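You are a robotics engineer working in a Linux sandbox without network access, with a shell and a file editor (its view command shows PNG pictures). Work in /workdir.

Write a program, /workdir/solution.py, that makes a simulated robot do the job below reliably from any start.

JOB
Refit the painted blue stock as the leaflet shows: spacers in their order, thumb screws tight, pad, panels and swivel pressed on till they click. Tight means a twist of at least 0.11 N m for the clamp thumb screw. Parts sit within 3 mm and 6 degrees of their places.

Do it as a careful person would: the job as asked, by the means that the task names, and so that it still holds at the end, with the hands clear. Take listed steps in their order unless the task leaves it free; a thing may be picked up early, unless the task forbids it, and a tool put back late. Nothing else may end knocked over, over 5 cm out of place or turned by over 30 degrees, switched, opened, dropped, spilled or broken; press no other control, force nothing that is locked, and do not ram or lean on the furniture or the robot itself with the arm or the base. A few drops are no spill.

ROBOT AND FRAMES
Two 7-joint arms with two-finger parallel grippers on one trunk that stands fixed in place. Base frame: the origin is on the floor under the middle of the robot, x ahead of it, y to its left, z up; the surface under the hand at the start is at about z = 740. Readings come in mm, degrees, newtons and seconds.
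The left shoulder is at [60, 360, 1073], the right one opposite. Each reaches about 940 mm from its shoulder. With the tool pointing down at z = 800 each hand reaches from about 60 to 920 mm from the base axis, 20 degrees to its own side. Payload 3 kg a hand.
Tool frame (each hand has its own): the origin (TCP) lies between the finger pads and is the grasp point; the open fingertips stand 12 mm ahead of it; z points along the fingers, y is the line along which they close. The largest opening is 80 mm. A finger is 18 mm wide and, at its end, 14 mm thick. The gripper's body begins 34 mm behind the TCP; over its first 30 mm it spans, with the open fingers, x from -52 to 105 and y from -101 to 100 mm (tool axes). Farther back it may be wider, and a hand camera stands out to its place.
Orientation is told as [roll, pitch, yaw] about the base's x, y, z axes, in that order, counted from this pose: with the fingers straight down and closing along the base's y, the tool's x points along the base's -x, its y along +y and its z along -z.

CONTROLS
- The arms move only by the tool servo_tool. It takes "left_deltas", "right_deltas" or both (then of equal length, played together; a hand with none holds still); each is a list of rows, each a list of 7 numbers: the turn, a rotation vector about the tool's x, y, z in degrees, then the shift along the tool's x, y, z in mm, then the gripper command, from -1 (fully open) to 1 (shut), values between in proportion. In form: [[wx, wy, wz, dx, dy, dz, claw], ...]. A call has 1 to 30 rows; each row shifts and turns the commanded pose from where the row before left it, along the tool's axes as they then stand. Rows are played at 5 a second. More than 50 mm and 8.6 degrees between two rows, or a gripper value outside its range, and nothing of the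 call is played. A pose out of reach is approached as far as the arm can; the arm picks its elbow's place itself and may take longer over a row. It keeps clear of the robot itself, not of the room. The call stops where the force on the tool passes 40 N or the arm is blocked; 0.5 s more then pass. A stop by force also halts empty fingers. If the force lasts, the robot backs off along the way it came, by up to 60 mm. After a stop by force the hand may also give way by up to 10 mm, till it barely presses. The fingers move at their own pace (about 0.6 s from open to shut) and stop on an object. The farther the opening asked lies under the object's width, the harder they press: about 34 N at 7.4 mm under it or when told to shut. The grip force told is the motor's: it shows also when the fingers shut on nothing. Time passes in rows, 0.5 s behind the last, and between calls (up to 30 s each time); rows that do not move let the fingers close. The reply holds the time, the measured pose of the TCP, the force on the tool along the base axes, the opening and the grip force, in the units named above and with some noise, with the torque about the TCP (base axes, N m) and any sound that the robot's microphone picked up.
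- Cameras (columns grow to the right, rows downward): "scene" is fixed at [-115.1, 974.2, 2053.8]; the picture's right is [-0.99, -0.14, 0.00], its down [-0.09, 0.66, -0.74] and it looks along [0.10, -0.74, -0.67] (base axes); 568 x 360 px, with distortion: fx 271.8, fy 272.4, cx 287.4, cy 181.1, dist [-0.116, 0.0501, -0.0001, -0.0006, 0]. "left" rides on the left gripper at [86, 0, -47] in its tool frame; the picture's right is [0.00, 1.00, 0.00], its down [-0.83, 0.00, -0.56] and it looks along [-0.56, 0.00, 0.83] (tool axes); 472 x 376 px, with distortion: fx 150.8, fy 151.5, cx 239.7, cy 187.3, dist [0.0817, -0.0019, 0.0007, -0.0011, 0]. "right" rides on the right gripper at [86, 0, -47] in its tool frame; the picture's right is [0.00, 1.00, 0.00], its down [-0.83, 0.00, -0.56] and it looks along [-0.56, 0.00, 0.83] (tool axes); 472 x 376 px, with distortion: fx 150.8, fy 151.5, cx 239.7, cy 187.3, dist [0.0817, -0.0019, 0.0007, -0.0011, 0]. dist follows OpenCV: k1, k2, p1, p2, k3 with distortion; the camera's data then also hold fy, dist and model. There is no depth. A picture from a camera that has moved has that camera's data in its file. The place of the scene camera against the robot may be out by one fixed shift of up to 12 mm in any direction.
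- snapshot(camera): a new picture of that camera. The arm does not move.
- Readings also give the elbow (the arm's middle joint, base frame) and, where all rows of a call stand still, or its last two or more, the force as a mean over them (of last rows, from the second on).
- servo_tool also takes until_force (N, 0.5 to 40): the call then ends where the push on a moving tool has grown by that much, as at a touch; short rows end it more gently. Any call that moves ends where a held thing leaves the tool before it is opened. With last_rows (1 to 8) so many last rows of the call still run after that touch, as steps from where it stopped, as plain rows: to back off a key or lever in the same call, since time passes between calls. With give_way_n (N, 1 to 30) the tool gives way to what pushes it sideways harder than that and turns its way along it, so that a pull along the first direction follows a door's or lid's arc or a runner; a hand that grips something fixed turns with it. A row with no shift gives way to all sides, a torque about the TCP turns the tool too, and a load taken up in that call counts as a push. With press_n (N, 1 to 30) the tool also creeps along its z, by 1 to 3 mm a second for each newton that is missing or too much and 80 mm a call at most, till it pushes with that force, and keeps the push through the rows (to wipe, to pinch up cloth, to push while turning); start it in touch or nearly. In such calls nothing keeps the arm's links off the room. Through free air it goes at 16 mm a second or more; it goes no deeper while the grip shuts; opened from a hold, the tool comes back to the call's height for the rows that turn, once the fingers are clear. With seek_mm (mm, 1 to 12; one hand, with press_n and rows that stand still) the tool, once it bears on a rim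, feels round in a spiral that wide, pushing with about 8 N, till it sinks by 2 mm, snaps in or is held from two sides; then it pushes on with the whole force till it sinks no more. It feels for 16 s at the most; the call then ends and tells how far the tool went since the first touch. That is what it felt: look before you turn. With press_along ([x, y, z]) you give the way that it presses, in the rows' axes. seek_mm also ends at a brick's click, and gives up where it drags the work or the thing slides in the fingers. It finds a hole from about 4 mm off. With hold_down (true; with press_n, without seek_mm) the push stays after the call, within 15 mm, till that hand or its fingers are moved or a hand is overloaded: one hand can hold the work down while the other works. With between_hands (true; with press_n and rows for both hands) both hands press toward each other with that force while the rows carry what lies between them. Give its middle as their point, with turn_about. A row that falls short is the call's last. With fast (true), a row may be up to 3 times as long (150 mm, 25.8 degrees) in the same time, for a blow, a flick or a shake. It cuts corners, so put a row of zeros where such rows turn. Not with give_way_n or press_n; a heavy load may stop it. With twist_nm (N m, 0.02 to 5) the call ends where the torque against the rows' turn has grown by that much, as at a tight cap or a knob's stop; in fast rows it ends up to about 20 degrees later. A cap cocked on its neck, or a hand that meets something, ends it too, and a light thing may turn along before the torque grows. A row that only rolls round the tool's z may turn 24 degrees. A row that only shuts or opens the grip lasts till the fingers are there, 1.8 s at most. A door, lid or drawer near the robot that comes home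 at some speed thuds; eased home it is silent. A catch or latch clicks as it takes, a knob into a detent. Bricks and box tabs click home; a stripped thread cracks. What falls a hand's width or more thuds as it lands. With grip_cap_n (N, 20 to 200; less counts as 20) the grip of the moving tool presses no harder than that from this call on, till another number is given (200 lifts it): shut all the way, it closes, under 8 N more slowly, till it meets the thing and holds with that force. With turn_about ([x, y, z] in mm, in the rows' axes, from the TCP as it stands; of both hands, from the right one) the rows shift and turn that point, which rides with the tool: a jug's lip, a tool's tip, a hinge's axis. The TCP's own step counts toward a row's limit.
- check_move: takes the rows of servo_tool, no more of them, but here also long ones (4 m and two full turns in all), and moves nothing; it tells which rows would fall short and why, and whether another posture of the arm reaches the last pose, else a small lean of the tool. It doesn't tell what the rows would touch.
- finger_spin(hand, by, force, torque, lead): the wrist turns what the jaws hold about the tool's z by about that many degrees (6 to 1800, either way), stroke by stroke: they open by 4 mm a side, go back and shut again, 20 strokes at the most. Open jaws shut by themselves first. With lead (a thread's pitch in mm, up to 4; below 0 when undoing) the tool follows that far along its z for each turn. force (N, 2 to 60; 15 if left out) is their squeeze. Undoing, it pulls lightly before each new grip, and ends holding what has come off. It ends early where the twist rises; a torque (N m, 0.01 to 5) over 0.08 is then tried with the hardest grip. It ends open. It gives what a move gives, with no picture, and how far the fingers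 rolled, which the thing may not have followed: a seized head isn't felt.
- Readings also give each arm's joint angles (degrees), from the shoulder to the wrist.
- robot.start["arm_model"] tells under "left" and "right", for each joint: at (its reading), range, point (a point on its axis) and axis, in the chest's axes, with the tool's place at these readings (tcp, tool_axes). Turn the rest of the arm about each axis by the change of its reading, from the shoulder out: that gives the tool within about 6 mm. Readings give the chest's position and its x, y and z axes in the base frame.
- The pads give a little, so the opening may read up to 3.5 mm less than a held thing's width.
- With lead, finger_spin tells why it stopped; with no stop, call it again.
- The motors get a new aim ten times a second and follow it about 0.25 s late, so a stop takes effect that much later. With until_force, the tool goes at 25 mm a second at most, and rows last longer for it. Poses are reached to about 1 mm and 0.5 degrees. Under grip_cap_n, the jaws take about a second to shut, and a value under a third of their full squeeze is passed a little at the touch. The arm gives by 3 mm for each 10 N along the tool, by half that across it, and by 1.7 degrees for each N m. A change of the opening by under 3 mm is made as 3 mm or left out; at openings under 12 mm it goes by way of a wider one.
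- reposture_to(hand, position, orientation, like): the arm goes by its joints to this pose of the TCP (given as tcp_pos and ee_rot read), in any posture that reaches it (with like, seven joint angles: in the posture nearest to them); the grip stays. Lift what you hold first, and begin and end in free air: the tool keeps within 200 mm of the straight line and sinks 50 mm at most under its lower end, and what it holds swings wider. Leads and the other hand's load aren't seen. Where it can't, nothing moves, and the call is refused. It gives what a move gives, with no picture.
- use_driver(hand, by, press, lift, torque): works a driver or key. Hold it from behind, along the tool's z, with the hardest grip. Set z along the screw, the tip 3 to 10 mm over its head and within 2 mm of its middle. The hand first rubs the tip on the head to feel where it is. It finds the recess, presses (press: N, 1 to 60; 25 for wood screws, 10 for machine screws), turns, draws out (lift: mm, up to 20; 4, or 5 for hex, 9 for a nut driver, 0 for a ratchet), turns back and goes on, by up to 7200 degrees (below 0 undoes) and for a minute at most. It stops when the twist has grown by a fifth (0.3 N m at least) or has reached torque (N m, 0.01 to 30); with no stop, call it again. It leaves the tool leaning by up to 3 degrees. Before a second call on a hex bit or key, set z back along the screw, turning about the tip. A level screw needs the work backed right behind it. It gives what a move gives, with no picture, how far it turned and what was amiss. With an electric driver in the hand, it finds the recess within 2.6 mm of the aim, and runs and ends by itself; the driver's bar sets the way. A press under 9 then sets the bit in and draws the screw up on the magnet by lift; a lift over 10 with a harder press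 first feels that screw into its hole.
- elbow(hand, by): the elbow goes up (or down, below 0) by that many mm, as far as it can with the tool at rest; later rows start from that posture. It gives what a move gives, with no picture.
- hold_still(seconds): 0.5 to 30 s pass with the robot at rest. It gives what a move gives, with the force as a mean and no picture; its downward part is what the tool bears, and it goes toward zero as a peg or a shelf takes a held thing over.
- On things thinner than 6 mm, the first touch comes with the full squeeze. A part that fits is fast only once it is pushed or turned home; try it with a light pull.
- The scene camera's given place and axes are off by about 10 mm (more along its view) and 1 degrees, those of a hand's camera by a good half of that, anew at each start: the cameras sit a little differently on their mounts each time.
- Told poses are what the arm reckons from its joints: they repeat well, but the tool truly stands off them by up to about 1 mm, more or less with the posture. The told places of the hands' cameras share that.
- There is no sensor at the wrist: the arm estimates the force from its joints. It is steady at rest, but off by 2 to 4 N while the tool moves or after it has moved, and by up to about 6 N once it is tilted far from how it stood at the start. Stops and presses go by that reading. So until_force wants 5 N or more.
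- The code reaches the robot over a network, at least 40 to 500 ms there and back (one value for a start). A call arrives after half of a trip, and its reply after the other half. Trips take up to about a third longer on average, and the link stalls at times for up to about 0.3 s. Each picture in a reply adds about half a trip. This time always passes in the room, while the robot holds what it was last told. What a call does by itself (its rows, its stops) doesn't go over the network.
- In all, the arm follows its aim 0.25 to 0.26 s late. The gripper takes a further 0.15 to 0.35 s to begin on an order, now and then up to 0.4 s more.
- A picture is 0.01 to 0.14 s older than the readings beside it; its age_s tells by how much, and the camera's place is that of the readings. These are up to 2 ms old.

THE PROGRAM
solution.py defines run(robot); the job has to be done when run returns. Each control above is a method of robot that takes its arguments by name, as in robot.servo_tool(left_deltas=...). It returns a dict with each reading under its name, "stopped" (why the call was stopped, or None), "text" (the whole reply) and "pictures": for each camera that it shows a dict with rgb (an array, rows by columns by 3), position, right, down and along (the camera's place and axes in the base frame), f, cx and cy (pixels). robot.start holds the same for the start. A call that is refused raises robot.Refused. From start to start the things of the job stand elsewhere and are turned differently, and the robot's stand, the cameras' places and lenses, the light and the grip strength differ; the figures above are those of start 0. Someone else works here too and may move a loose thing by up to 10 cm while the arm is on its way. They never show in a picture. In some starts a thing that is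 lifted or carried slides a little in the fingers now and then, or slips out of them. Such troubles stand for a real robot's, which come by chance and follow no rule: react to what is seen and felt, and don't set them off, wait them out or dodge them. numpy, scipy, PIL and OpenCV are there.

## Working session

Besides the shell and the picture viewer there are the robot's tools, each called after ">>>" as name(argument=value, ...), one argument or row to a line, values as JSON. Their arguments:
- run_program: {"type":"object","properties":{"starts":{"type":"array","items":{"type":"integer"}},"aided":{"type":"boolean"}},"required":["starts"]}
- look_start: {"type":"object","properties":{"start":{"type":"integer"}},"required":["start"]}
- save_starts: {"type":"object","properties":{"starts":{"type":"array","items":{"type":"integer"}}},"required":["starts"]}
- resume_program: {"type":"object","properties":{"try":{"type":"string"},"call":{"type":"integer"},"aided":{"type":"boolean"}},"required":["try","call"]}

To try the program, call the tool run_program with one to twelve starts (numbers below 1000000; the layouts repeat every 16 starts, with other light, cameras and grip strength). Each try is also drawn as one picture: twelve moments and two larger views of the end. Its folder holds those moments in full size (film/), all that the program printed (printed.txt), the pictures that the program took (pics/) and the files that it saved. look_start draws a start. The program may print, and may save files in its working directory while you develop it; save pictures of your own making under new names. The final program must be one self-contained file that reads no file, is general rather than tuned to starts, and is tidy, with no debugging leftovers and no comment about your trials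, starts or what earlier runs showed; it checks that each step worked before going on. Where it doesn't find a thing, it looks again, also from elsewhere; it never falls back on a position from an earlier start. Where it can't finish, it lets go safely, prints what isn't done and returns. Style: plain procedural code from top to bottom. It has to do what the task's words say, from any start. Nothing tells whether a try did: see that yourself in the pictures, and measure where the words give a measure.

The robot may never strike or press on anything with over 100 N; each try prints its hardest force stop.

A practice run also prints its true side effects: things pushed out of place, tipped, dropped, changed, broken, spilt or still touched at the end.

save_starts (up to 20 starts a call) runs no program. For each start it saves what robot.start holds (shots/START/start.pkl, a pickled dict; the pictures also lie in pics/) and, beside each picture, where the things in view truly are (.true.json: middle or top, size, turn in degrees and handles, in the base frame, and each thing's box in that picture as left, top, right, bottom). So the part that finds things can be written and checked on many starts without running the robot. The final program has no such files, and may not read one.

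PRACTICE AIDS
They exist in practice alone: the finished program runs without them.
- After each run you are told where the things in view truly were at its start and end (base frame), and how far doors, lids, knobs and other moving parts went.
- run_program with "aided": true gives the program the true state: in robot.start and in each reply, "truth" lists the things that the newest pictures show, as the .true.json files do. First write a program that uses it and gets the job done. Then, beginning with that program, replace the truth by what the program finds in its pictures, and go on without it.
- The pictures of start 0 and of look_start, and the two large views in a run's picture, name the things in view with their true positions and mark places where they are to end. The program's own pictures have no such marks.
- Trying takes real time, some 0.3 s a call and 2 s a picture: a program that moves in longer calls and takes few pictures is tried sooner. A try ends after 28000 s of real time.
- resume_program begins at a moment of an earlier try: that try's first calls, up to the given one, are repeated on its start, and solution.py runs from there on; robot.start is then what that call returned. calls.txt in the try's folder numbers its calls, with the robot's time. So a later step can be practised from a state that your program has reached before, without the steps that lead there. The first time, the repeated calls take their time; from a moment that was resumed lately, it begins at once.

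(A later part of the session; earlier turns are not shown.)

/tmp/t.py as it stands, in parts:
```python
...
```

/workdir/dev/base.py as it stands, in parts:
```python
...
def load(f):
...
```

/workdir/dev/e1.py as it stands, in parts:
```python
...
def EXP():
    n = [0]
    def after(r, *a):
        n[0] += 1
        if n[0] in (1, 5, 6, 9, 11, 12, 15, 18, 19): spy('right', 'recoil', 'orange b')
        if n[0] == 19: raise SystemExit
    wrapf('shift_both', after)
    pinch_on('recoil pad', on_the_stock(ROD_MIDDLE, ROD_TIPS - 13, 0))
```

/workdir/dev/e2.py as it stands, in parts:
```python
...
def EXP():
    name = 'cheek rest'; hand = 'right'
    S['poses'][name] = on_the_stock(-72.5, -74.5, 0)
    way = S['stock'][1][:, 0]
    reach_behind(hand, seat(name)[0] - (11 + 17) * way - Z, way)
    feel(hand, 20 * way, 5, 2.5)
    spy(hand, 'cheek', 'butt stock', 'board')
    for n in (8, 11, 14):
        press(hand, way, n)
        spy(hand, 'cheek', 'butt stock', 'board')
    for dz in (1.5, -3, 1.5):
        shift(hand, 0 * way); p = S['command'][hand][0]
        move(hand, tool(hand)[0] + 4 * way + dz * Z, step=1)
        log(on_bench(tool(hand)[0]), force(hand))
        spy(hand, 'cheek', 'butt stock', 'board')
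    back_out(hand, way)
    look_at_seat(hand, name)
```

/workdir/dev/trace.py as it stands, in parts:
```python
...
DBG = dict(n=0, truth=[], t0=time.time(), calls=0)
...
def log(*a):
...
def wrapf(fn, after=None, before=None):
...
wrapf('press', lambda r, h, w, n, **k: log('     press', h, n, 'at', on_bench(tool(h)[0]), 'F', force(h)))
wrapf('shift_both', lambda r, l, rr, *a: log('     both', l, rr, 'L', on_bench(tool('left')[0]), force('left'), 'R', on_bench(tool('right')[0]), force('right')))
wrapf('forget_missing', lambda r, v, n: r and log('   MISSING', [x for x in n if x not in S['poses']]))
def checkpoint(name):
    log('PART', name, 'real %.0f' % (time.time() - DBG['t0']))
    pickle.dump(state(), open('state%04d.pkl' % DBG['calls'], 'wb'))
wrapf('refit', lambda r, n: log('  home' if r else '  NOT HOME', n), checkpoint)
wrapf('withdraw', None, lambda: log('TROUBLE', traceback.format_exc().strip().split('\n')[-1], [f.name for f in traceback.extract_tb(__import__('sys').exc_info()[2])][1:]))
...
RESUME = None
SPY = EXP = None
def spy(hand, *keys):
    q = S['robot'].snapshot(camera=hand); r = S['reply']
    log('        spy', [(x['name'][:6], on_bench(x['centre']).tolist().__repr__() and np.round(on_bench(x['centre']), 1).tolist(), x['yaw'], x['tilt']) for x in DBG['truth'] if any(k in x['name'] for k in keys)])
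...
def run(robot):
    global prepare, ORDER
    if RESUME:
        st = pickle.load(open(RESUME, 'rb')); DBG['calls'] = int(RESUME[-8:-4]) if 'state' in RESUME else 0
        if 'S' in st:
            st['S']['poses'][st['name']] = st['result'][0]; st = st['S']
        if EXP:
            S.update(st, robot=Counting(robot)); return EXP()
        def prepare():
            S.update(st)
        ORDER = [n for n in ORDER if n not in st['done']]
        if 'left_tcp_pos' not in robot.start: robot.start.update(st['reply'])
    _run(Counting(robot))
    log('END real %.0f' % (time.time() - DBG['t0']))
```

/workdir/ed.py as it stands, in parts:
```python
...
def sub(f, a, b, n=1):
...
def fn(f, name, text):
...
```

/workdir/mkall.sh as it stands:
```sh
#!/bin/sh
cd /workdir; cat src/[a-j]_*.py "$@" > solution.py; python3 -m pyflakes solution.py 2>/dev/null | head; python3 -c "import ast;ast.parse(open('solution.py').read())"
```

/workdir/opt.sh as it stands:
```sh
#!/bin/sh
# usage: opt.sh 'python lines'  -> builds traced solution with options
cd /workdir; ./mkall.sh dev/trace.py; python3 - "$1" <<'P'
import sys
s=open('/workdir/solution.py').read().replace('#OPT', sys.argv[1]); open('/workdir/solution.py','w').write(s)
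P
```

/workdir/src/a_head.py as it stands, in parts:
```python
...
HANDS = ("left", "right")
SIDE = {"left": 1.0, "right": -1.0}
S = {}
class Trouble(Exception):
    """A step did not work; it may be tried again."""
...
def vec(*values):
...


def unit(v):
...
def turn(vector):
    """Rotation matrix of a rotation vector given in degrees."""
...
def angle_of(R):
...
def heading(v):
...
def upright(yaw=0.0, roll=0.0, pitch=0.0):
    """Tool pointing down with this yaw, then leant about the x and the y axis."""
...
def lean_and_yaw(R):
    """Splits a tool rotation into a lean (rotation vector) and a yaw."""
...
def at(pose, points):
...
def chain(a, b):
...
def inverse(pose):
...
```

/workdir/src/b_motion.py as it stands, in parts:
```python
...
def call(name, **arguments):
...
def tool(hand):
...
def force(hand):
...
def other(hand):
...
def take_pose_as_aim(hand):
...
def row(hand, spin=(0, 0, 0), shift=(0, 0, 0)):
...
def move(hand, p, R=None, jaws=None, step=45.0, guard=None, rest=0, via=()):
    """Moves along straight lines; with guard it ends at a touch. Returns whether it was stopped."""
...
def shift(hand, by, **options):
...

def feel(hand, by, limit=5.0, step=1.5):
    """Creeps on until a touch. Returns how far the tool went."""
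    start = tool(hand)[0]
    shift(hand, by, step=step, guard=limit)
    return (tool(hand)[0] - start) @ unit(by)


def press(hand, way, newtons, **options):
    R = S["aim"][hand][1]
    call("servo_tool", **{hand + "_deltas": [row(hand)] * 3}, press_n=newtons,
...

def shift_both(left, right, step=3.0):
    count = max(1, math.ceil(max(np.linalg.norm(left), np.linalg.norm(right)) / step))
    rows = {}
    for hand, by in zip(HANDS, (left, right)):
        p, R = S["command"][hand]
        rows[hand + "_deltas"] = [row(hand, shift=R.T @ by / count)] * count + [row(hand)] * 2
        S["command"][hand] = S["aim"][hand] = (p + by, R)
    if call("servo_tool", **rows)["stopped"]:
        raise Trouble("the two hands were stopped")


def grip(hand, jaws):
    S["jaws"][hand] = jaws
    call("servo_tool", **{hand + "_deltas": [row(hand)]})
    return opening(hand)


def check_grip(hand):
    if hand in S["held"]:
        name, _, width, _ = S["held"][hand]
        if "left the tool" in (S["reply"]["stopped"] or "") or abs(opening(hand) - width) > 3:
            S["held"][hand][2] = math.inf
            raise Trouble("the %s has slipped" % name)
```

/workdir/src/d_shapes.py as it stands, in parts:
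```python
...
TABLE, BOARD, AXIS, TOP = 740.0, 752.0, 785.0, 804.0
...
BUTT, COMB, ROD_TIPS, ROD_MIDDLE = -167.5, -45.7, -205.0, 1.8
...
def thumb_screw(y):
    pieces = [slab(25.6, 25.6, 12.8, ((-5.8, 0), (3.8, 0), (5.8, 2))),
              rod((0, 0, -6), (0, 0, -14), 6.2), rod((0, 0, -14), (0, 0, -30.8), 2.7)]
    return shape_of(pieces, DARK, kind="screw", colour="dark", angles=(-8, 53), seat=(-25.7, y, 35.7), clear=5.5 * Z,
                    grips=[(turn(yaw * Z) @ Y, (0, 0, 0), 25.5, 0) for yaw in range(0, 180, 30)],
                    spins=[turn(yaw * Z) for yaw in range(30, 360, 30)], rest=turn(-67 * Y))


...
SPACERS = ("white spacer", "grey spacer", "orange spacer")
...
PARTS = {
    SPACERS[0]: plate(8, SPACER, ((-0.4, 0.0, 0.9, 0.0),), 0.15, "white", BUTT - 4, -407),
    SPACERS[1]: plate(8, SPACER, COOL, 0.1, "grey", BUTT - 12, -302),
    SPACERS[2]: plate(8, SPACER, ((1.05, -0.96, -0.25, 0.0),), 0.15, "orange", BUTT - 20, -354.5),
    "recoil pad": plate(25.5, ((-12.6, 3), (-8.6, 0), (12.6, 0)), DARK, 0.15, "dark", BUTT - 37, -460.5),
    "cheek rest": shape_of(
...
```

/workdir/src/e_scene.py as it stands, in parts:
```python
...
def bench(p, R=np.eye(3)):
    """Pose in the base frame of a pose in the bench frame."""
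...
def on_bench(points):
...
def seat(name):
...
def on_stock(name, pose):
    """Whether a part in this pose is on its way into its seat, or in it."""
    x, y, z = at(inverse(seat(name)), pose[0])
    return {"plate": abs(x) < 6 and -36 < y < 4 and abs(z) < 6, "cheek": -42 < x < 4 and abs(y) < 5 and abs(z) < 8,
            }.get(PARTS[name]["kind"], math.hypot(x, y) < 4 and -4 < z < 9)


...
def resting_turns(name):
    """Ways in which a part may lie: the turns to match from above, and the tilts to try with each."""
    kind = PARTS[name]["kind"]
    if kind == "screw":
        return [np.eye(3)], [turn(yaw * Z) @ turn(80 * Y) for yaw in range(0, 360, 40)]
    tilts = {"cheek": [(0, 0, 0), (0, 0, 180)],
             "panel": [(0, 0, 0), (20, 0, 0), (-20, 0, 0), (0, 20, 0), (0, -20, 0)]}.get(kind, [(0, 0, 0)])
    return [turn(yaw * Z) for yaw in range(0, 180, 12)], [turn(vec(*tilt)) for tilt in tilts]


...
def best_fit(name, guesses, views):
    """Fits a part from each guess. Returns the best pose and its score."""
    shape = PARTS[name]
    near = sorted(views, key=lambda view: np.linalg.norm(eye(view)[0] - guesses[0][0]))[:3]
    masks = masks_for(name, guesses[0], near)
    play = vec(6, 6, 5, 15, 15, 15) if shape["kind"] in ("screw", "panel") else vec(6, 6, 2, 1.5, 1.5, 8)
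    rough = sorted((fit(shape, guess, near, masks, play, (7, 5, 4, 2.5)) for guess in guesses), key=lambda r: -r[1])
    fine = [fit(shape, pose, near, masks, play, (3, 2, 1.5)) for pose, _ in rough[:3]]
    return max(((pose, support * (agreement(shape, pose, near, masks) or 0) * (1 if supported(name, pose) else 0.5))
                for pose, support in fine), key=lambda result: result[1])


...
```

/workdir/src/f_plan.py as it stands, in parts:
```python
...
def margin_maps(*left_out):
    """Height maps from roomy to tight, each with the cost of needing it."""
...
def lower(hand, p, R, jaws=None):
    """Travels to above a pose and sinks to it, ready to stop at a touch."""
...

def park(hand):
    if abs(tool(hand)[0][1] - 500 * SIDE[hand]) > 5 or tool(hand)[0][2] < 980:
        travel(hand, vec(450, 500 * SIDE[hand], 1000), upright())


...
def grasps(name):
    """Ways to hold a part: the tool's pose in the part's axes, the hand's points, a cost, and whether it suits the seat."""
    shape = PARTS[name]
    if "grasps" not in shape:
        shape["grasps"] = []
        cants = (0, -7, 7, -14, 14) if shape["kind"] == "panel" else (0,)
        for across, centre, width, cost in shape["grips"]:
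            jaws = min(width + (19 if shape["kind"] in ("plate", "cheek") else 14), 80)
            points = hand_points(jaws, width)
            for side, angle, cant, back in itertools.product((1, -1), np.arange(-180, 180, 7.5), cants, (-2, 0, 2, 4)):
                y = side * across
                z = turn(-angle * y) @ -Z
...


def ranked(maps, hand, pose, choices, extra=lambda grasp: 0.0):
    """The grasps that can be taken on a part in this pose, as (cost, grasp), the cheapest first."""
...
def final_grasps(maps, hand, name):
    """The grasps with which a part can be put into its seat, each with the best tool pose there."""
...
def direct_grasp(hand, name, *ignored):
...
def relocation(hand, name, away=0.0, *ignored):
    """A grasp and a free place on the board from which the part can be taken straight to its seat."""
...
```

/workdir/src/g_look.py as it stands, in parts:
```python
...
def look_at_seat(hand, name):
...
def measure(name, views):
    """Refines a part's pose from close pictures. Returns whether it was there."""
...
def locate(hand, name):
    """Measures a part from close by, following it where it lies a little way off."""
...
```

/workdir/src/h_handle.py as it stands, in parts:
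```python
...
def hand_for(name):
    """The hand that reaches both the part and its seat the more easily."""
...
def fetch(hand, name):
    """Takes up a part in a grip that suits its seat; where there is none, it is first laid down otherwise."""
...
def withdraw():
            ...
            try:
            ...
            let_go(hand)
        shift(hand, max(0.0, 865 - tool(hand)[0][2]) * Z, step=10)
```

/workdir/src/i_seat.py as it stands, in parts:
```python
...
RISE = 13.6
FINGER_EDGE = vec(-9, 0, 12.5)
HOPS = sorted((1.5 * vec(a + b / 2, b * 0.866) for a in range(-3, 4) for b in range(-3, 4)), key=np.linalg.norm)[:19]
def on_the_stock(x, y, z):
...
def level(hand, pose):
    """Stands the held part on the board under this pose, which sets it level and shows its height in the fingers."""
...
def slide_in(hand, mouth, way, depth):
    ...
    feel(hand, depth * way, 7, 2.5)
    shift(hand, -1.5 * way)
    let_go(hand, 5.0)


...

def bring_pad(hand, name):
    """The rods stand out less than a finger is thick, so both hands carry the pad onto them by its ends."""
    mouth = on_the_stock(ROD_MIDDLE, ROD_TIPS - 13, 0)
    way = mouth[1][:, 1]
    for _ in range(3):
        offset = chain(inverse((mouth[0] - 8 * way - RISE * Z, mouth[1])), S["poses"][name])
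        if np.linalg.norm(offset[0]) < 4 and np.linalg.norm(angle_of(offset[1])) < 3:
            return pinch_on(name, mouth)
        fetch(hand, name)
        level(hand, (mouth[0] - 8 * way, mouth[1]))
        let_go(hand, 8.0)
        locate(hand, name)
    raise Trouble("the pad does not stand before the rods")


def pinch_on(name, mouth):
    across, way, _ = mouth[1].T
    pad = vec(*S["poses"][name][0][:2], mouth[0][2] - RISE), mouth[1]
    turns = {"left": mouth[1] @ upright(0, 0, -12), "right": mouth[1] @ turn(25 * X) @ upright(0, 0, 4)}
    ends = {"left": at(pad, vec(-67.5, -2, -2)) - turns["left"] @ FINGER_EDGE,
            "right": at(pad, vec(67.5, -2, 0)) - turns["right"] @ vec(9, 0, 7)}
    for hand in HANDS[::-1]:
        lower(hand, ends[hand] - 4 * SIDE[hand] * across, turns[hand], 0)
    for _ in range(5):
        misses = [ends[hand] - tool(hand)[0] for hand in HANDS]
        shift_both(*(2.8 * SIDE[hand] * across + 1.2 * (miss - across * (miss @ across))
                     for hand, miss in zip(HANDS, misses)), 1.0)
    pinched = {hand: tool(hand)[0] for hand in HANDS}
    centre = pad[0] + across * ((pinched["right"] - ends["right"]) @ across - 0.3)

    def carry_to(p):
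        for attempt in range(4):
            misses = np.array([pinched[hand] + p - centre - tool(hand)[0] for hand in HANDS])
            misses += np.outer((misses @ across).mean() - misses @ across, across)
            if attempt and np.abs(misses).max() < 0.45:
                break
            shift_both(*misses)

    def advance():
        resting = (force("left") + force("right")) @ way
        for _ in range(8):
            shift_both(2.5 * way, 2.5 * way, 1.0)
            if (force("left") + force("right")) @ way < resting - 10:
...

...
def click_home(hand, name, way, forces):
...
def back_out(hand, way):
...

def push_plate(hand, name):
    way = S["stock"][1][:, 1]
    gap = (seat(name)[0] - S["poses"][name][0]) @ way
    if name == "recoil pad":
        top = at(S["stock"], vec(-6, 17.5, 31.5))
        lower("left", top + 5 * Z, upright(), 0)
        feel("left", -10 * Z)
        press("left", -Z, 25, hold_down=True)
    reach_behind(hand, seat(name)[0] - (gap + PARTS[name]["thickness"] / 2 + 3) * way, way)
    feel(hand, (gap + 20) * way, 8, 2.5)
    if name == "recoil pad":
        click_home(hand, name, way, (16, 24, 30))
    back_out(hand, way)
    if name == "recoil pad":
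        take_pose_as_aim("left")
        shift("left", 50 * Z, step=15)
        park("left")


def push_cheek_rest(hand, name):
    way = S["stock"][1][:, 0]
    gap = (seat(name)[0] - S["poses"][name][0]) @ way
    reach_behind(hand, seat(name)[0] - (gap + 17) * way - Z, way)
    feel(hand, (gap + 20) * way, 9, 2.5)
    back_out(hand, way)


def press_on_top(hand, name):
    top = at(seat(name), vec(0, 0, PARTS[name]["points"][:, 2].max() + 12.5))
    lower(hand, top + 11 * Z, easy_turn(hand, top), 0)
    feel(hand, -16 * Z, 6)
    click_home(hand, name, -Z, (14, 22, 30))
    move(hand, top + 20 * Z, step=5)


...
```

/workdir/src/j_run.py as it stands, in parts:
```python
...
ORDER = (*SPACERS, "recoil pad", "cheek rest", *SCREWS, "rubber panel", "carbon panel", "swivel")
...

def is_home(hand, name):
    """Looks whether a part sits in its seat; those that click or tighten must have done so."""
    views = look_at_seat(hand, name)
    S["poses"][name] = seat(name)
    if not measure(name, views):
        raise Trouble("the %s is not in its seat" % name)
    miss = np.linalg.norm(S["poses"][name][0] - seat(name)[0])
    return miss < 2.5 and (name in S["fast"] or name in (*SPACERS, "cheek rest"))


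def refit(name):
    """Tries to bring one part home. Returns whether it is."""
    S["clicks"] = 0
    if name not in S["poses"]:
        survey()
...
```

```bash
cd /workdir && nproc && python3 - <<'E'
from ed import *
fn('b', 'feel', '''
def feel(hand, by, limit=5.0, step=1.5):
    """Creeps on until a touch; the aim then lies where the tool has got to. Returns how far that is."""
    start, R = S["aim"][hand]
    shift(hand, by, step=step, guard=limit)
    went = (tool(hand)[0] - start) @ unit(by)
    S["aim"][hand] = (start + went * unit(by), R)
    return went
''')
fn('b', 'shift_both', '''
def shift_both(left, right, step=3.0):
    count = max(1, math.ceil(max(np.linalg.norm(left), np.linalg.norm(right)) / step))
    rows = {}
    for hand, by in zip(HANDS, (left, right)):
        p, R = S["command"][hand]
        rows[hand + "_deltas"] = [row(hand, shift=R.T @ by / count)] * count + [row(hand)] * 2
        S["command"][hand] = S["aim"][hand] = (p + by, R)
    if call("servo_tool", **rows)["stopped"]:
        raise Trouble("the two hands were stopped")


def both_places():
    return np.array([tool(hand)[0] for hand in HANDS])


def both_forces():
    return np.array([force(hand) for hand in HANDS])


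def settle_both(goals, across):
    """Brings both hands to their goals and leaves their squeeze, along across, as it is."""
    for attempt in range(5):
        misses = goals - both_places()
        misses += np.outer((misses @ across).mean() - misses @ across, across)
        if attempt and np.abs(misses).max() < 0.45:
            break
        shift_both(*misses)
''')
fn('h', 'let_go', '''
def let_go(hand, spread=12.0, aside=0 * Z):
    name, held, width = S["held"].pop(hand)[:3]
    S["poses"][name] = chain(tool(hand), held)
    S["jaws"][hand] = width + spread
    shift(hand, 0.0, rest=4)
    if aside.any():
        shift(hand, aside)
    shift(hand, 25 * Z, step=8)
''')
sub('i', '''    shift(hand, -1.5 * way)
    let_go(hand, 5.0)
''', '''    shift(hand, -0.5 * way)
    let_go(hand, 5.2, -2.2 * way)
''')
fn('i', 'bring_pad', '''
def bring_pad(hand, name):
    """The rods stand out less than a finger is thick, so both hands carry the pad onto them by its ends."""
    for _ in range(5):
        mouth = on_the_stock(ROD_MIDDLE, ROD_TIPS - 13, 0)
        x, y, _ = at(inverse(mouth), S["poses"][name][0])
        if abs(x) < 6 and y > -14 and np.linalg.norm(angle_of(mouth[1].T @ S["poses"][name][1])) < 12:
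            pinch_on(name, mouth)
            park(other(hand))
        else:
            fetch(hand, name)
            level(hand, (mouth[0] - 8 * mouth[1][:, 1], mouth[1]))
            let_go(hand, 8.0)
        locate(hand, name)
        if on_stock(name, S["poses"][name]):
            return
    raise Trouble("the pad did not find the rods")


def pinch(pad):
    """Presses the shut fingers of both hands against the ends of the pad."""
    square = S["stock"][1]
    across = square[:, 0]
    turns = square @ upright(0, 0, -12), square @ turn(25 * X) @ upright(0, 0, 4)
    ends = at(pad, [(-67.5, -2, -0.5), (67.5, -2, 2.5)]) - [turns[0] @ FINGER_EDGE, turns[1] @ vec(9, 0, 7)]
    lower("right", ends[1] + 4 * across, turns[1], 0)
    lower("left", ends[0] - 4 * across, turns[0], 0)
    for _ in range(5):
        misses = ends - both_places()
        shift_both(*(np.outer((2.9, -2.9), across) + 1.2 * (misses - np.outer(misses @ across, across))), 1.0)


def creep_both(way, limit, count, together):
    """Steps on with both hands until they feel a touch: either of them, or each for itself."""
    resting = both_forces() @ way
    for _ in range(count):
        free = both_forces() @ way > resting - limit
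        if not (free.all() if together else free.any()):
            break
        shift_both(*np.outer(free, 1.5 * way), 1.0)
''')
fn('i', 'pinch_on', '''
def pinch_on(name, mouth):
    across, way, _ = mouth[1].T
    stand = mouth[0] - 8 * way - RISE * Z
    pinch(S["poses"][name])
    ends = at(S["poses"][name], [-67.5 * X, 67.5 * X])
    settle_both(both_places() + np.outer((stand - ends) @ way, way), across)
    creep_both(-Z, 2.5, 14, False)
    grips = both_places() - stand
    grips -= across * ((grips @ across).mean() + 0.4)
    for a, b in HOPS[:12]:
        settle_both(grips + mouth[0] - 3 * way + a * across + b * Z, across)
        creep_both(way, 4.0, 10, True)
        depths = (both_places() - grips - mouth[0]) @ way
        if depths.min() > 6:
            break
        grips += way * np.clip(depths.min() - 1, 0, 1.5)
        shift_both(-6 * way, -6 * way)
    else:
        settle_both(grips + stand + RISE * Z, across)
        settle_both(grips + stand, across)
    S["poses"][name] = (both_places() - grips).mean(0), mouth[1]
    shift_both(-16 * across - 2 * way, 16 * across - 2 * way, 2.0)
    for hand in HANDS:
        take_pose_as_aim(hand)
        shift(hand, 70 * Z - 10 * SIDE[hand] * across, step=15)
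''')
fn('i', 'reach_behind', '''
def reach_behind(hand, point, way, jaws=0):
    """Sets the edge of the fingers a little behind a point that is to be pushed along way."""
    R = turn(10 * np.cross(way, Z)) @ upright(heading(way))
    lower(hand, point - 8 * way - R @ FINGER_EDGE, R, jaws)
''')
fn('i', 'push_plate', '''
def push_plate(hand, name):
    way = S["stock"][1][:, 1]
    gap = (seat(name)[0] - S["poses"][name][0]) @ way
    reach_behind(hand, seat(name)[0] - (gap + PARTS[name]["thickness"] / 2 + 3) * way, way)
    feel(hand, (gap + 20) * way, 8, 2.5)
    if name in SPACERS:
        return back_out(hand, way)
    lower("left", at(S["stock"], vec(-6, 17.5, 38.5)), upright(), 0)
    feel("left", -12 * Z)
    press("left", -Z, 25, hold_down=True)
    click_home(hand, name, way, (16, 24, 30))
    back_out(hand, way)
    take_pose_as_aim("left")
    shift("left", 50 * Z, step=15)
    park("left")
''')
fn('i', 'push_cheek_rest', '''
def push_cheek_rest(hand, name):
    """Pushes with a finger behind each post, working up and down against a jam, and notes where it ends."""
    way = S["stock"][1][:, 0]
    gap = (seat(name)[0] - S["poses"][name][0]) @ way
    reach_behind(hand, seat(name)[0] - (gap + 17) * way - Z, way, 60)
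    for rise in (2.5, -5, 5, -2.5):
        feel(hand, (gap + 20) * way, 8, 2.5)
        shift(hand, 3.5 * way + rise * Z, step=1.5)
        move(hand, tool(hand)[0] - way)
    feel(hand, (gap + 20) * way, 8, 2.5)
    short = (seat(name)[0] - tool(hand)[0]) @ way - 26.7
    S["poses"][name] = seat(name)[0] - short * way, S["stock"][1]
    back_out(hand, way)
''')
fn('j', 'is_home', '''
def is_home(hand, name):
    """Looks whether a part sits in its seat; those that click or tighten must have done so.

    The blue cheek rest does not stand out against the blue stock, so it counts where it was felt.
    """
    felt = S["poses"][name]
    views = look_at_seat(hand, name)
    S["poses"][name] = felt if name == "cheek rest" else seat(name)
    if name != "cheek rest" and not measure(name, views):
        raise Trouble("the %s is not in its seat" % name)
    miss = at(inverse(seat(name)), S["poses"][name][0])
    return np.abs(miss).max() < 2.5 and (name in S["fast"] or name in (*SPACERS, "cheek rest"))
''')
sub('d', 'grips=[(turn(yaw * Z) @ Y, (0, 0, 0), 25.5, 0) for yaw in range(0, 180, 30)],',
 'grips=[(turn(yaw * Z) @ Y, (0, 0, 0), 25.5, min(abs(yaw), 20) / 4) for yaw in (0, 8, -8, 16, -16, 60, -60)],')
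sub('f', 'cants, (-2, 0, 2, 4)):', 'cants, (-2, 0, 2, 4, 7)):')
sub('f', '''                if shallow <= 4 and (shape["kind"] == "screw" or abs(angle) <= 45) and \\
''', '''                if (shape["kind"] == "screw" or (shallow <= 4 and abs(angle) <= 45)) and \\
''')
sub('e', 'return [turn(yaw * Z) for yaw in range(0, 180, 12)]', 'return [turn(yaw * Z) for yaw in range(-84, 90, 12)]')
sub('e', '''    play = vec(6, 6, 5, 15, 15, 15) if shape["kind"] in ("screw", "panel") else vec(6, 6, 2, 1.5, 1.5, 8)
''', '''    play = vec(6, 6, 5, 15, 15, 15) if shape["kind"] in ("screw", "panel") else vec(6, 6, 3, 1.5, 4, 8)
''')
sub('e', '''{"plate": abs(x) < 6 and -36 < y < 4 and abs(z) < 6,''', '''{"plate": abs(x) < 6 and -36 < y < 4 and abs(z) < 4,''')
sub('f', '''def park(hand):
    if abs(tool(hand)[0][1] - 500 * SIDE[hand]) > 5 or tool(hand)[0][2] < 980:
''', '''def parked(hand):
    return abs(tool(hand)[0][1] - 500 * SIDE[hand]) < 5 and tool(hand)[0][2] > 980


def park(hand):
    if not parked(hand):
''')
sub('h', '''        shift(hand, max(0.0, 865 - tool(hand)[0][2]) * Z, step=10)
''', '''        shift(hand, max(0.0, 865 - tool(hand)[0][2]) * Z, step=10)
    if not parked("right"):
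        park("left")
''')
sub('dev/trace.py', "wrapf('shift_both', lambda r, l, rr, *a: log('     both', l, rr, 'L'", "wrapf('creep_both', lambda r, l, rr, *a: log('     creep', l, 'L'")
sub('dev/trace.py', "wrapf('forget_missing'", "wrapf('pinch', lambda r, p: log('     pinched L', on_bench(tool('left')[0]), force('left'), 'R', on_bench(tool('right')[0]), force('right')))\nwrapf('forget_missing'")
E
python3 /tmp/t.py | tail -2; ./mkall.sh dev/trace.py
```

```text
2
left 4 630 False
right 5 630 False
```

>>> run_program(
  starts=[0,1,3,5],
  aided=true,
)

```text
start 0: the program ran to its end; ended at 1298 s after 1012 calls; force stops 0; side effects: none; picture: runs/042_start0/film.png
truly, at the start (base frame, mm): white butt spacer middle [685.0, -314.0, 771.0], turned 0.0 degrees; grey butt spacer middle [685.0, -209.0, 771.0], turned 0.0 degrees; orange butt spacer middle [685.0, -262.0, 771.0], turned 0.0 degrees; blue cheek rest middle [513.0, -399.0, 771.0], turned 156.0 degrees; black recoil pad middle [685.0, -368.0, 771.0], turned 0.0 degrees; clamp thumb screw middle [567.0, 453.0, 765.0], turned 56.0 degrees; clamp thumb screw middle [528.0, 129.0, 765.0], turned -60.0 degrees; carbon side panel middle [745.0, 370.0, 764.0], turned 167.0 degrees; rubber grip panel middle [584.0, 346.0, 763.0], turned 107.0 degrees; push button swivel middle [519.0, 295.0, 784.0], turned 0.0 degrees; blue butt stock middle [676.0, 92.0, 785.0], turned -90.0 degrees; beige work board middle [630.0, 20.0, 764.0], turned -90.0 degrees
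truly, at the end (base frame, mm): white butt spacer middle [680.0, -77.0, 784.0], turned 0.0 degrees; grey butt spacer middle [680.0, -85.0, 784.0], turned 0.0 degrees; orange butt spacer middle [680.0, -93.0, 784.0], turned 0.0 degrees; blue cheek rest middle [641.0, 19.0, 785.0], turned -90.0 degrees; black recoil pad middle [680.0, -111.0, 785.0], turned 0.0 degrees; clamp thumb screw middle [570.0, 452.0, 766.0], turned -31.0 degrees; clamp thumb screw middle [531.0, 130.0, 766.0], turned 28.0 degrees; carbon side panel middle [747.0, 371.0, 764.0], turned 167.0 degrees; rubber grip panel middle [586.0, 346.0, 762.0], turned 106.0 degrees; push button swivel middle [521.0, 295.0, 784.0], turned 0.0 degrees; brass rod guide middle [765.0, 545.0, 767.0], turned -90.0 degrees; patch tin middle [765.0, 640.0, 767.0], turned -90.0 degrees
trying again: the first thumb screw cannot be gripped for its seat
trying again: the first thumb screw cannot be gripped for its seat
trying again: the first thumb screw cannot be gripped for its seat
trying again: the first thumb screw cannot be gripped for its seat
trying again: the first thumb screw cannot be gripped for its seat
trying again: the first thumb screw cannot be gripped for its seat
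not done: first thumb screw, second thumb screw, rubber panel, carbon panel, swivel

start 1: the program ran to its end; ended at 942 s after 776 calls; force stops 0; side effects: none; picture: runs/042_start1/film.png
truly, at the start (base frame, mm): white butt spacer middle [585.0, -214.0, 771.0], turned 0.0 degrees; grey butt spacer middle [585.0, -109.0, 771.0], turned 0.0 degrees; orange butt spacer middle [585.0, -162.0, 771.0], turned 0.0 degrees; blue cheek rest middle [417.0, -44.0, 771.0], turned 140.0 degrees; black recoil pad middle [585.0, -268.0, 771.0], turned 0.0 degrees; clamp thumb screw middle [358.0, 242.0, 749.0], turned -129.0 degrees; clamp thumb screw middle [474.0, 114.0, 765.0], turned -51.0 degrees; carbon side panel middle [637.0, 502.0, 764.0], turned -179.0 degrees; rubber grip panel middle [444.0, 339.0, 762.0], turned 69.0 degrees; push button swivel middle [419.0, 395.0, 784.0], turned 0.0 degrees; blue butt stock middle [576.0, 192.0, 785.0], turned -90.0 degrees; stock leaflet middle [813.0, 136.0, 873.0], turned -89.0 degrees; beige work board middle [530.0, 120.0, 764.0], turned -90.0 degrees; wooden rod handle middle [810.0, 595.0, 811.0], turned -90.0 degrees
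truly, at the end (base frame, mm): white butt spacer middle [575.0, 23.0, 784.0], turned 0.0 degrees; blue cheek rest middle [441.0, 215.0, 771.0], turned -90.0 degrees; black recoil pad middle [575.0, -11.0, 785.0], turned 0.0 degrees; clamp thumb screw middle [358.0, 242.0, 749.0], turned -129.0 degrees; clamp thumb screw middle [473.0, 113.0, 766.0], turned -141.0 degrees; carbon side panel middle [637.0, 503.0, 764.0], turned -179.0 degrees; rubber grip panel middle [444.0, 339.0, 762.0], turned 69.0 degrees; push button swivel middle [419.0, 395.0, 784.0], turned 0.0 degrees; brass rod guide middle [665.0, 645.0, 767.0], turned -90.0 degrees; patch tin middle [665.0, 740.0, 767.0], turned -90.0 degrees; blue butt stock middle [575.0, 194.0, 785.0], turned -90.0 degrees; wooden rod handle middle [810.0, 595.0, 811.0], turned -90.0 degrees; yellow spout cap middle [760.0, 665.0, 772.0], turned -90.0 degrees
trying again: there is no way to move the first thumb screw
trying again: there is no way to move the first thumb screw
trying again: there is no way to move the first thumb screw
trying again: there is no way to move the first thumb screw
trying again: there is no way to move the first thumb screw
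trying again: there is no way to move the first thumb screw
not done: cheek rest, first thumb screw, second thumb screw, rubber panel, carbon panel, swivel

start 3: the program ran to its end; ended at 883 s after 717 calls; force stops 0; side effects: none; picture: runs/042_start3/film.png
truly, at the start (base frame, mm): white butt spacer middle [635.0, -364.0, 771.0], turned 0.0 degrees; grey butt spacer middle [635.0, -259.0, 771.0], turned 0.0 degrees; orange butt spacer middle [635.0, -312.0, 771.0], turned 0.0 degrees; blue cheek rest middle [458.0, -405.0, 771.0], turned -170.0 degrees; black recoil pad middle [635.0, -418.0, 771.0], turned 0.0 degrees; clamp thumb screw middle [766.0, 186.0, 749.0], turned -37.0 degrees; clamp thumb screw middle [477.0, 54.0, 766.0], turned 89.0 degrees; carbon side panel middle [755.0, 100.0, 748.0], turned -87.0 degrees; rubber grip panel middle [563.0, 367.0, 762.0], turned -144.0 degrees; push button swivel middle [469.0, 245.0, 784.0], turned 0.0 degrees; blue butt stock middle [626.0, 43.0, 785.0], turned -90.0 degrees; beige work board middle [580.0, -30.0, 764.0], turned -90.0 degrees
truly, at the end (base frame, mm): white butt spacer middle [627.0, -127.0, 784.0], turned 0.0 degrees; grey butt spacer middle [627.0, -135.0, 784.0], turned 0.0 degrees; orange butt spacer middle [628.0, -143.0, 784.0], turned 0.0 degrees; blue cheek rest middle [458.0, -405.0, 771.0], turned -170.0 degrees; black recoil pad middle [628.0, -160.0, 785.0], turned 0.0 degrees; carbon side panel middle [755.0, 100.0, 748.0], turned -87.0 degrees; rubber grip panel middle [563.0, 368.0, 762.0], turned -144.0 degrees; push button swivel middle [469.0, 246.0, 784.0], turned 0.0 degrees; patch tin middle [715.0, 590.0, 767.0], turned -90.0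 degrees; yellow spout cap middle [810.0, 515.0, 772.0], turned -90.0 degrees; wooden rod handle middle [860.0, 445.0, 811.0], turned -90.0 degrees
trying again: there is no way to move the first thumb screw
trying again: there is no way to move the first thumb screw
trying again: there is no way to move the first thumb screw
trying again: there is no way to move the first thumb screw
trying again: there is no way to move the first thumb screw
trying again: there is no way to move the first thumb screw
not done: cheek rest, first thumb screw, second thumb screw, rubber panel, carbon panel, swivel

start 5: the program ran to its end; ended at 1156 s after 967 calls; force stops 0; side effects: none; picture: runs/042_start5/film.png
truly, at the start (base frame, mm): white butt spacer middle [685.0, -264.0, 771.0], turned 0.0 degrees; grey butt spacer middle [685.0, -159.0, 771.0], turned 0.0 degrees; orange butt spacer middle [685.0, -212.0, 771.0], turned 0.0 degrees; blue cheek rest middle [523.0, -3.0, 771.0], turned 88.0 degrees; black recoil pad middle [685.0, -318.0, 771.0], turned 0.0 degrees; clamp thumb screw middle [492.0, 499.0, 766.0], turned -131.0 degrees; clamp thumb screw middle [573.0, 384.0, 762.0], turned -104.0 degrees; carbon side panel middle [697.0, 355.0, 760.0], turned 167.0 degrees; rubber grip panel middle [795.0, 322.0, 750.0], turned -1.0 degrees; push button swivel middle [519.0, 345.0, 784.0], turned 0.0 degrees; blue butt stock middle [676.0, 143.0, 785.0], turned -90.0 degrees; beige work board middle [630.0, 70.0, 764.0], turned -90.0 degrees; brass rod guide middle [765.0, 595.0, 767.0], turned -90.0 degrees; wooden rod handle middle [910.0, 545.0, 811.0], turned -90.0 degrees
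truly, at the end (base frame, mm): white butt spacer middle [680.0, -28.0, 784.0], turned -1.0 degrees; grey butt spacer middle [680.0, -36.0, 784.0], turned -1.0 degrees; orange butt spacer middle [679.0, -44.0, 784.0], turned -1.0 degrees; blue cheek rest middle [642.0, 69.0, 785.0], turned -90.0 degrees; black recoil pad middle [680.0, -61.0, 785.0], turned 0.0 degrees; clamp thumb screw middle [492.0, 499.0, 766.0], turned -131.0 degrees; clamp thumb screw middle [574.0, 384.0, 762.0], turned -103.0 degrees; carbon side panel middle [698.0, 356.0, 760.0], turned 167.0 degrees; rubber grip panel middle [796.0, 322.0, 750.0], turned 0.0 degrees; push button swivel middle [520.0, 345.0, 784.0], turned 0.0 degrees; brass rod guide middle [765.0, 595.0, 767.0], turned -90.0 degrees; patch tin middle [765.0, 690.0, 767.0], turned -90.0 degrees
trying again: the grey spacer has slipped
trying again: the first thumb screw cannot be gripped for its seat
trying again: the first thumb screw cannot be gripped for its seat
trying again: the first thumb screw cannot be gripped for its seat
trying again: the first thumb screw cannot be gripped for its seat
trying again: the first thumb screw cannot be gripped for its seat
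trying again: the first thumb screw cannot be gripped for its seat
not done: first thumb screw, second thumb screw, rubber panel, carbon panel, swivel
```

```bash
cd /workdir && cut -c1-180 runs/042_start1/log.txt | sed -n '/PART recoil/,/home recoil/p' | grep 'creep\|pinched\|fit\|heard\|feel right'; for s in 0 5; do cut -c1-180 runs/042_start$s/log.txt | sed -n '/PART cheek/,/TROUBLE/p' | grep -v 'far \|stock'; done; cat > /tmp/t.py <<'E'
exec(open('/workdir/dev/base.py').read())
d = load('/workdir/runs/036_start1/fit099.pkl'); name = d['name']; S['poses'][name] = d['result'][0]
reachable = lambda h, p: True
pose = S['poses'][name]
across = unit(np.cross(Z, pose[1][:, 2])); S['poses'][name] = pose = pose[0], np.c_[np.cross(across, pose[1][:, 2]), across, pose[1][:, 2]]
maps = margin_maps(name); shape = PARTS[name]; hand = 'left'
rest = shape['rest']; height = BOARD - (shape["points"] @ rest.T)[:, 2].min(); print(height, rest)
place = bench(vec(-130, 260, height), rest)
second = final_grasps(maps, hand, name)
for yaw in range(0, 360, 90):
    place = bench(vec(-130, -300, height), turn(yaw * Z) @ rest)
    print(yaw, len(ranked(maps, hand, place, second)), len(ranked(maps, hand, place, grasps(name))))
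E
python3 /tmp/t.py
```

```text
 379   423    fit recoil pad score 0.65 at [   8.5 -461.   770.9] yaw -0.1 tilt 0.5 | err [-0.9  0.2 -0.1] true yaw 0.0 tilt 90 pics [59]
 390   439      feel right [ -0.  -0. -14.] went 7.1 at [  -0.6 -225.1  791.3] F [-0.4 -0.5 -0.4] stop
 407   454    fit recoil pad score 0.45 at [  -0.4 -225.3  770.7] yaw -0.2 tilt 0.9 | err [-1.1 -0.2 -0.3] true yaw 0.0 tilt 90 pics [63]
 420   478      pinched L [ -76.4 -227.9  780. ] [-19.7   0.4  -0.9] R [  74.2 -230.9  780.2] [19.3 -0.1 -1.5]
 429   491      creep [-0. -0. -1.] L [ -78.  -228.5  770.4] [-23.9   1.8   3.4] R [  75.2 -230.9  777.7] [19.  -0.5  4.7]
 436   502      creep [0. 1. 0.] L [ -76.5 -217.4  784.2] [-20.2  -3.5  -1.1] R [  76.8 -220.8  791.8] [23.8 -3.7 -0.9]
 443   512      creep [0. 1. 0.] L [ -77.1 -218.1  785.2] [-21.4  -2.6  -0.6] R [  76.1 -221.1  792.6] [22.  -5.5 -2.9]
 457   532      creep [0. 1. 0.] L [ -77.7 -209.4  782.6] [-21.5  -3.3  -0.6] R [  75.6 -210.5  791.4] [22.9 -1.2 -2.3]
 473   551    fit recoil pad score 0.76 at [  -2.  -206.5  783.4] yaw 0.3 tilt 2.2 | err [-0.6 -0.3 -1.6] true yaw 0.0 tilt 90 pics [66]
 479   561      feel right [ 0.  22.7  0.1] went 12.5 at [   0.5 -228.8  794. ] F [ 1.2 -1.6 -0.2] stop
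 488   572       heard: snap
 504   592    fit recoil pad score 0.84 at [  -2.1 -204.2  785. ] yaw -0.4 tilt 1.2 | err [-0.7 -0.  -0. ] true yaw 0.0 tilt 90 pics [69]
 594   682 PART cheek rest real 300
 618   705    fit cheek rest score 0.52 at [-149.6 -469.6  770.6] yaw -114.3 tilt 2.1 | err [0.7 0.1 0.5] true yaw 156.0 tilt 0 pics [101]
 619   705   pick right cheek rest cost 3.0 lean [-2.   0.7] yaw -24 at [0.8 0.  4. ] cant 0
 624   713    picked w 30.9
 628   720    inhand cheek rest shift [-0.5 -1.1  0.8] turn [-0.4 -2.   0.9] w 30.7 at [-112.1  -74.4  834.1] yaw -0.3 tilt 2.0 | err [ 0.2  1.3 -1.1] true yaw -90.0 tilt 0 pic 105
 630   725      feel right [ -0.  -0. -14.] went 6.8 at [-112.8  -73.9  777.5] F [-1.9  0.2  1.9] stop
 631   727      press right 12 at [-112.5  -74.6  775.2] F [-0.7  1.2  8.6]
 634   732      feel right [11.5  0.1 -0. ] went 11.7 at [-98.8 -74.2 789. ] F [-1.4  1.  -1.4] 
 635   734      feel right [35.   0.2 -0. ] went 18.4 at [-80.4 -74.1 788.7] F [-1.1 -0.4 -1.6] stop
 644   750      feel right [40.6  0.2 -0. ] went 19.5 at [-96.5 -73.5 794.4] F [-3.6 -0.8 -0.1] stop
 647   754      feel right [40.6  0.2 -0. ] went 11.0 at [-85.9 -73.4 797.4] F [-3.9  0.1 -0.6] stop
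 650   758      feel right [40.6  0.2 -0. ] went 1.3 at [-85.4 -73.5 791.3] F [-0.7  1.5 -1.4] stop
 653   762      feel right [40.6  0.2 -0. ] went 1.3 at [-84.9 -72.8 797.5] F [-2.3  1.6 -1.1] stop
 656   766      feel right [40.6  0.2 -0. ] went 1.5 at [-84.2 -73.3 793.2] F [-0.6  0.6  1.5] stop
 670   779   home cheek rest
 670   779 PART first thumb screw real 343
 695   806    fit first thumb screw score 0.39 at [-150.9   49.   766. ] yaw 153.9 tilt 88.7 | err [-0.8  1.9 -0.2] true yaw 28.0 tilt 90 pics [112]
 695   806 TROUBLE <run_path>.Trouble: the first thumb screw cannot be gripped for its seat ['f', 'refit', 'bring', 'drop_in', 'fetch']
 516   564 PART cheek rest real 270
 542   589    fit cheek rest score 0.44 at [-118.6 -105.1  771. ] yaw 89.7 tilt 0.2 | err [-0.2 -1.4 -0.1] true yaw -1.0 tilt 0 pics [83]
 543   589   pick left cheek rest cost 3.0 lean [-0.2 -0.1] yaw -0 at [0.8 0.  4. ] cant 0
 553   599    picked w 30.6
 556   604    inhand cheek rest shift [0. 0. 0.] turn [0. 0. 0.] w 30.6 at [-114.5  -74.2  836.9] yaw 0.9 tilt 0.6 | err [ 0.1 -0.4  0.1] true yaw -89.0 tilt 1 pic 87
 562   612      feel left [ -0.  -0. -14.] went 8.5 at [-113.5  -73.6  775.4] F [0.  0.1 0.8] stop
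 563   614      press left 12 at [-113.3  -73.7  775.3] F [-2.2  2.3 10.5]
 568   620      feel left [11.5  0.1  0.1] went 4.2 at [-106.9  -72.7  789. ] F [-0.9  0.2 -0.7] stop
 571   623      feel left [11.5  0.1  0.1] went 3.4 at [-107.7  -74.1  790. ] F [-1.   0.9  0.5] stop
 574   626      feel left [11.5  0.1  0.1] went 3.3 at [-107.8  -74.   787. ] F [-1.2  1.   0.6] stop
 581   633      feel left [11.5  0.1  0.1] went 3.4 at [-107.7  -72.7  790.1] F [-0.3  0.6 -0.1] stop
 584   637      feel left [11.5  0.1  0.1] went 10.8 at [-100.3  -72.1  787.5] F [-1.7  0.7  1.4] 
 585   639      feel left [35.   0.2  0.2] went 19.8 at [-80.5 -72.  788. ] F [-0.2  1.1  1.1] stop
 594   655      feel left [40.3  0.3  0.3] went 20.8 at [-96.5 -73.6 795.1] F [-2.8  0.3  1.6] stop
 597   659      feel left [40.3  0.3  0.3] went 10.9 at [-85.6 -74.2 797.1] F [-2.   1.   1.6] stop
 600   662      feel left [40.3  0.3  0.3] went 1.8 at [-84.4 -73.9 792.9] F [-1.4  1.2  3.2] stop
 603   666      feel left [40.3  0.3  0.3] went 0.9 at [-84.3 -74.5 797. ] F [-2.   0.6  1.5] stop
 606   669      feel left [40.3  0.3  0.3] went 0.5 at [-84.4 -73.6 794.7] F [-3.7  1.9  1.6] stop
 620   681   home cheek rest
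 620   681 PART first thumb screw real 322
 644   698    fit first thumb screw score 0.34 at [-172.4  347.7  766.6] yaw -118.8 tilt 88.0 | err [ 0.6 -1.8  0.2] true yaw -131.0 tilt 90 pics [94]
 644   698 TROUBLE <run_path>.Trouble: the first thumb screw cannot be gripped for its seat ['f', 'refit', 'bring', 'drop_in', 'fetch']
766.5062667826579 [[ 0.39  0.   -0.92]
 [ 0.    1.    0.  ]
 [ 0.92  0.    0.39]]
0 24 103
90 0 0
180 14 100
270 0 0
```

```bash
cd /workdir && python3 - <<'E'
from ed import *
sub('g', 'across = unit(np.cross(Z, pose[1][:, 2]))', 'across = unit(np.cross(pose[1][:, 2], Z))')
E
cat > /tmp/t.py <<'E'
exec(open('/workdir/dev/base.py').read())
reachable = lambda h, p: True
def gdesc(g, pose): 
    R = chain(pose, g['pose'])[1]
    return 'cost %.1f lean %s yaw %.0f at %s' % (g['cost'], lean_and_yaw(R)[0][:2], lean_and_yaw(R)[1], g['pose'][0])
for f in ['036_start1/fit099', '042_start0/fit112', '042_start5/fit094', sorted(glob.glob('/workdir/runs/042_start3/fit*'))[-1][14:-4]]:
    d = load('/workdir/runs/%s.pkl' % f); name = d['name']; pose = d['result'][0]
    across = unit(np.cross(pose[1][:, 2], Z)); S['poses'][name] = pose = pose[0], np.c_[np.cross(across, pose[1][:, 2]), across, pose[1][:, 2]]
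    print(f, on_bench(pose[0]), pose[1][:, 2], hand_for(name), S['bench'][0])
    for hand in HANDS:
        t = time.time(); g = direct_grasp(hand, name); t1 = time.time(); r = relocation(hand, name)
        print('  ', hand, 'direct', g and gdesc(g, pose), '| reloc', r and (gdesc(r[0], pose), on_bench(r[1][0]), r[1][1][:, 2]), '%.1f %.1f s' % (t1 - t, time.time() - t1))
E
python3 /tmp/t.py
```

```text
036_start1/fit099 [-110.68  -67.95  765.3 ] [-0.62  0.78 -0.02] left [576.89 193.06   0.  ]
   left direct None | reloc ('cost 7.1 lean [-0.72 -0.58] yaw -51 at [7. 0. 0.]', array([-160.  , -180.  ,  766.51]), array([-0.92,  0.  ,  0.39])) 2.5 7.7 s
   right direct None | reloc ('cost 7.1 lean [-0.72 -0.58] yaw 129 at [7. 0. 0.]', array([-180.  , -180.  ,  766.51]), array([0.  , 0.92, 0.39])) 1.9 4.5 s
042_start0/fit112 [-150.88   49.03  766.05] [-0.47  0.88  0.02] left [675.07  93.63   0.  ]
   left direct None | reloc ('cost 5.5 lean [-5.48 -2.95] yaw -62 at [1.98 0.   0.26]', array([-140.  ,   45.  ,  766.51]), array([-0.92,  0.  ,  0.39])) 1.9 6.0 s
   right direct cost 8.7 lean [-31.89 -17.18] yaw 118 at [3.17 0.   2.44] | reloc ('cost 6.8 lean [-18.69 -10.07] yaw 118 at [1.85 0.   0.77]', array([-140.  ,   45.  ,  766.51]), array([ 0.92, -0.  ,  0.39])) 1.8 4.1 s
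042_start5/fit094 [-172.42  347.73  766.61] [ 0.75 -0.66  0.04] left [675.06 141.52   0.  ]
   left direct None | reloc ('cost 13.1 lean [8.55 9.78] yaw -41 at [1.93 0.   0.52]', array([-160.  ,  120.  ,  766.51]), array([-0.65, -0.65,  0.39])) 2.0 9.0 s
   right direct None | reloc None 1.9 1.9 s
042_start3/fit118 [-160.84   11.18  765.68] [-1.    0.03 -0.04] left [626.3  43.5   0. ]
   left direct cost 7.8 lean [ -1.45 -47.28] yaw 178 at [2.83 0.   2.83] | reloc ('cost 3.4 lean [ -0.53 -17.29] yaw -2 at [1.93 0.   0.52]', array([-140.  ,   45.  ,  766.51]), array([-0.92,  0.  ,  0.39])) 2.2 5.7 s
   right direct cost 8.4 lean [ -1.22 -39.78] yaw 178 at [3.17 0.   2.44] | reloc ('cost 3.4 lean [ -0.53 -17.29] yaw 178 at [1.93 0.   0.52]', array([-160.  ,   45.  ,  766.51]), array([-0.65,  0.65,  0.39])) 2.2 5.9 s
```

```bash
cd /workdir && python3 - <<'E'
from ed import *
sub('dev/trace.py', """    global prepare, ORDER
    if RESUME:
""", """    global prepare, ORDER, RESUME
    if isinstance(RESUME, list):
        RESUME = ['/workdir/runs/%s.pkl' % r for r in RESUME]
        RESUME = min(RESUME, key=lambda f: abs((lambda d: d.get('S', d))(pickle.load(open(f, 'rb')))['reply']['time_s'] - robot.start['time_s']))
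    if RESUME:
""")
sub('dev/trace.py', "def checkpoint(name):\n", "def checkpoint(name):\n    DBG['tries'] = DBG.get('tries', []) + [name]\n    if DBG['tries'].count(name) > MAXTRY: raise SystemExit\n")
sub('dev/trace.py', "SPY = EXP = None\n", "SPY = EXP = None\nMAXTRY = 3\n")
E
grep -h 'PART cheek' runs/042_start[13]/log.txt | head -20 | awk '{print $1}' | tr '\n' ' '; ./opt.sh "RESUME=['042_start0/state0670','042_start5/state0620']"
```

```text
504 550 595 640 686 730 448 492 537 582 626 671 
```

>>> resume_program(
  try="042_start0",
  call=670,
  aided=true,
)

```text
start 0: the program ran to its end; ended at 1537 s after 376 calls; force stops 0; side effects: none; picture: runs/043_start0/film.png
truly, at the start (base frame, mm): white butt spacer middle [685.0, -314.0, 771.0], turned 0.0 degrees; grey butt spacer middle [685.0, -209.0, 771.0], turned 0.0 degrees; orange butt spacer middle [685.0, -262.0, 771.0], turned 0.0 degrees; blue cheek rest middle [513.0, -399.0, 771.0], turned 156.0 degrees; black recoil pad middle [685.0, -368.0, 771.0], turned 0.0 degrees; clamp thumb screw middle [567.0, 453.0, 765.0], turned 56.0 degrees; clamp thumb screw middle [528.0, 129.0, 765.0], turned -60.0 degrees; carbon side panel middle [745.0, 370.0, 764.0], turned 167.0 degrees; rubber grip panel middle [584.0, 346.0, 763.0], turned 107.0 degrees; push button swivel middle [519.0, 295.0, 784.0], turned 0.0 degrees; blue butt stock middle [676.0, 92.0, 785.0], turned -90.0 degrees; beige work board middle [630.0, 20.0, 764.0], turned -90.0 degrees
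truly, at the end (base frame, mm): white butt spacer middle [676.0, -78.0, 784.0], turned -1.0 degrees; grey butt spacer middle [677.0, -86.0, 784.0], turned -1.0 degrees; orange butt spacer middle [676.0, -94.0, 784.0], turned 0.0 degrees; blue cheek rest middle [637.0, 20.0, 785.0], turned -90.0 degrees; black recoil pad middle [676.0, -111.0, 785.0], turned -1.0 degrees; clamp thumb screw middle [650.0, -19.0, 808.0], turned 165.0 degrees; carbon side panel middle [747.0, 371.0, 764.0], turned 167.0 degrees; rubber grip panel middle [586.0, 345.0, 762.0], turned 104.0 degrees; push button swivel middle [520.0, 295.0, 784.0], turned 0.0 degrees; beige work board middle [632.0, 20.0, 764.0], turned -90.0 degrees; brass rod guide middle [765.0, 545.0, 767.0], turned -90.0 degrees; blue butt stock middle [677.0, 94.0, 785.0], turned -91.0 degrees; patch tin middle [765.0, 640.0, 767.0], turned -90.0 degrees
trying again: the rubber panel cannot be gripped for its seat
trying again: the rubber panel cannot be gripped for its seat
trying again: the rubber panel cannot be gripped for its seat
```

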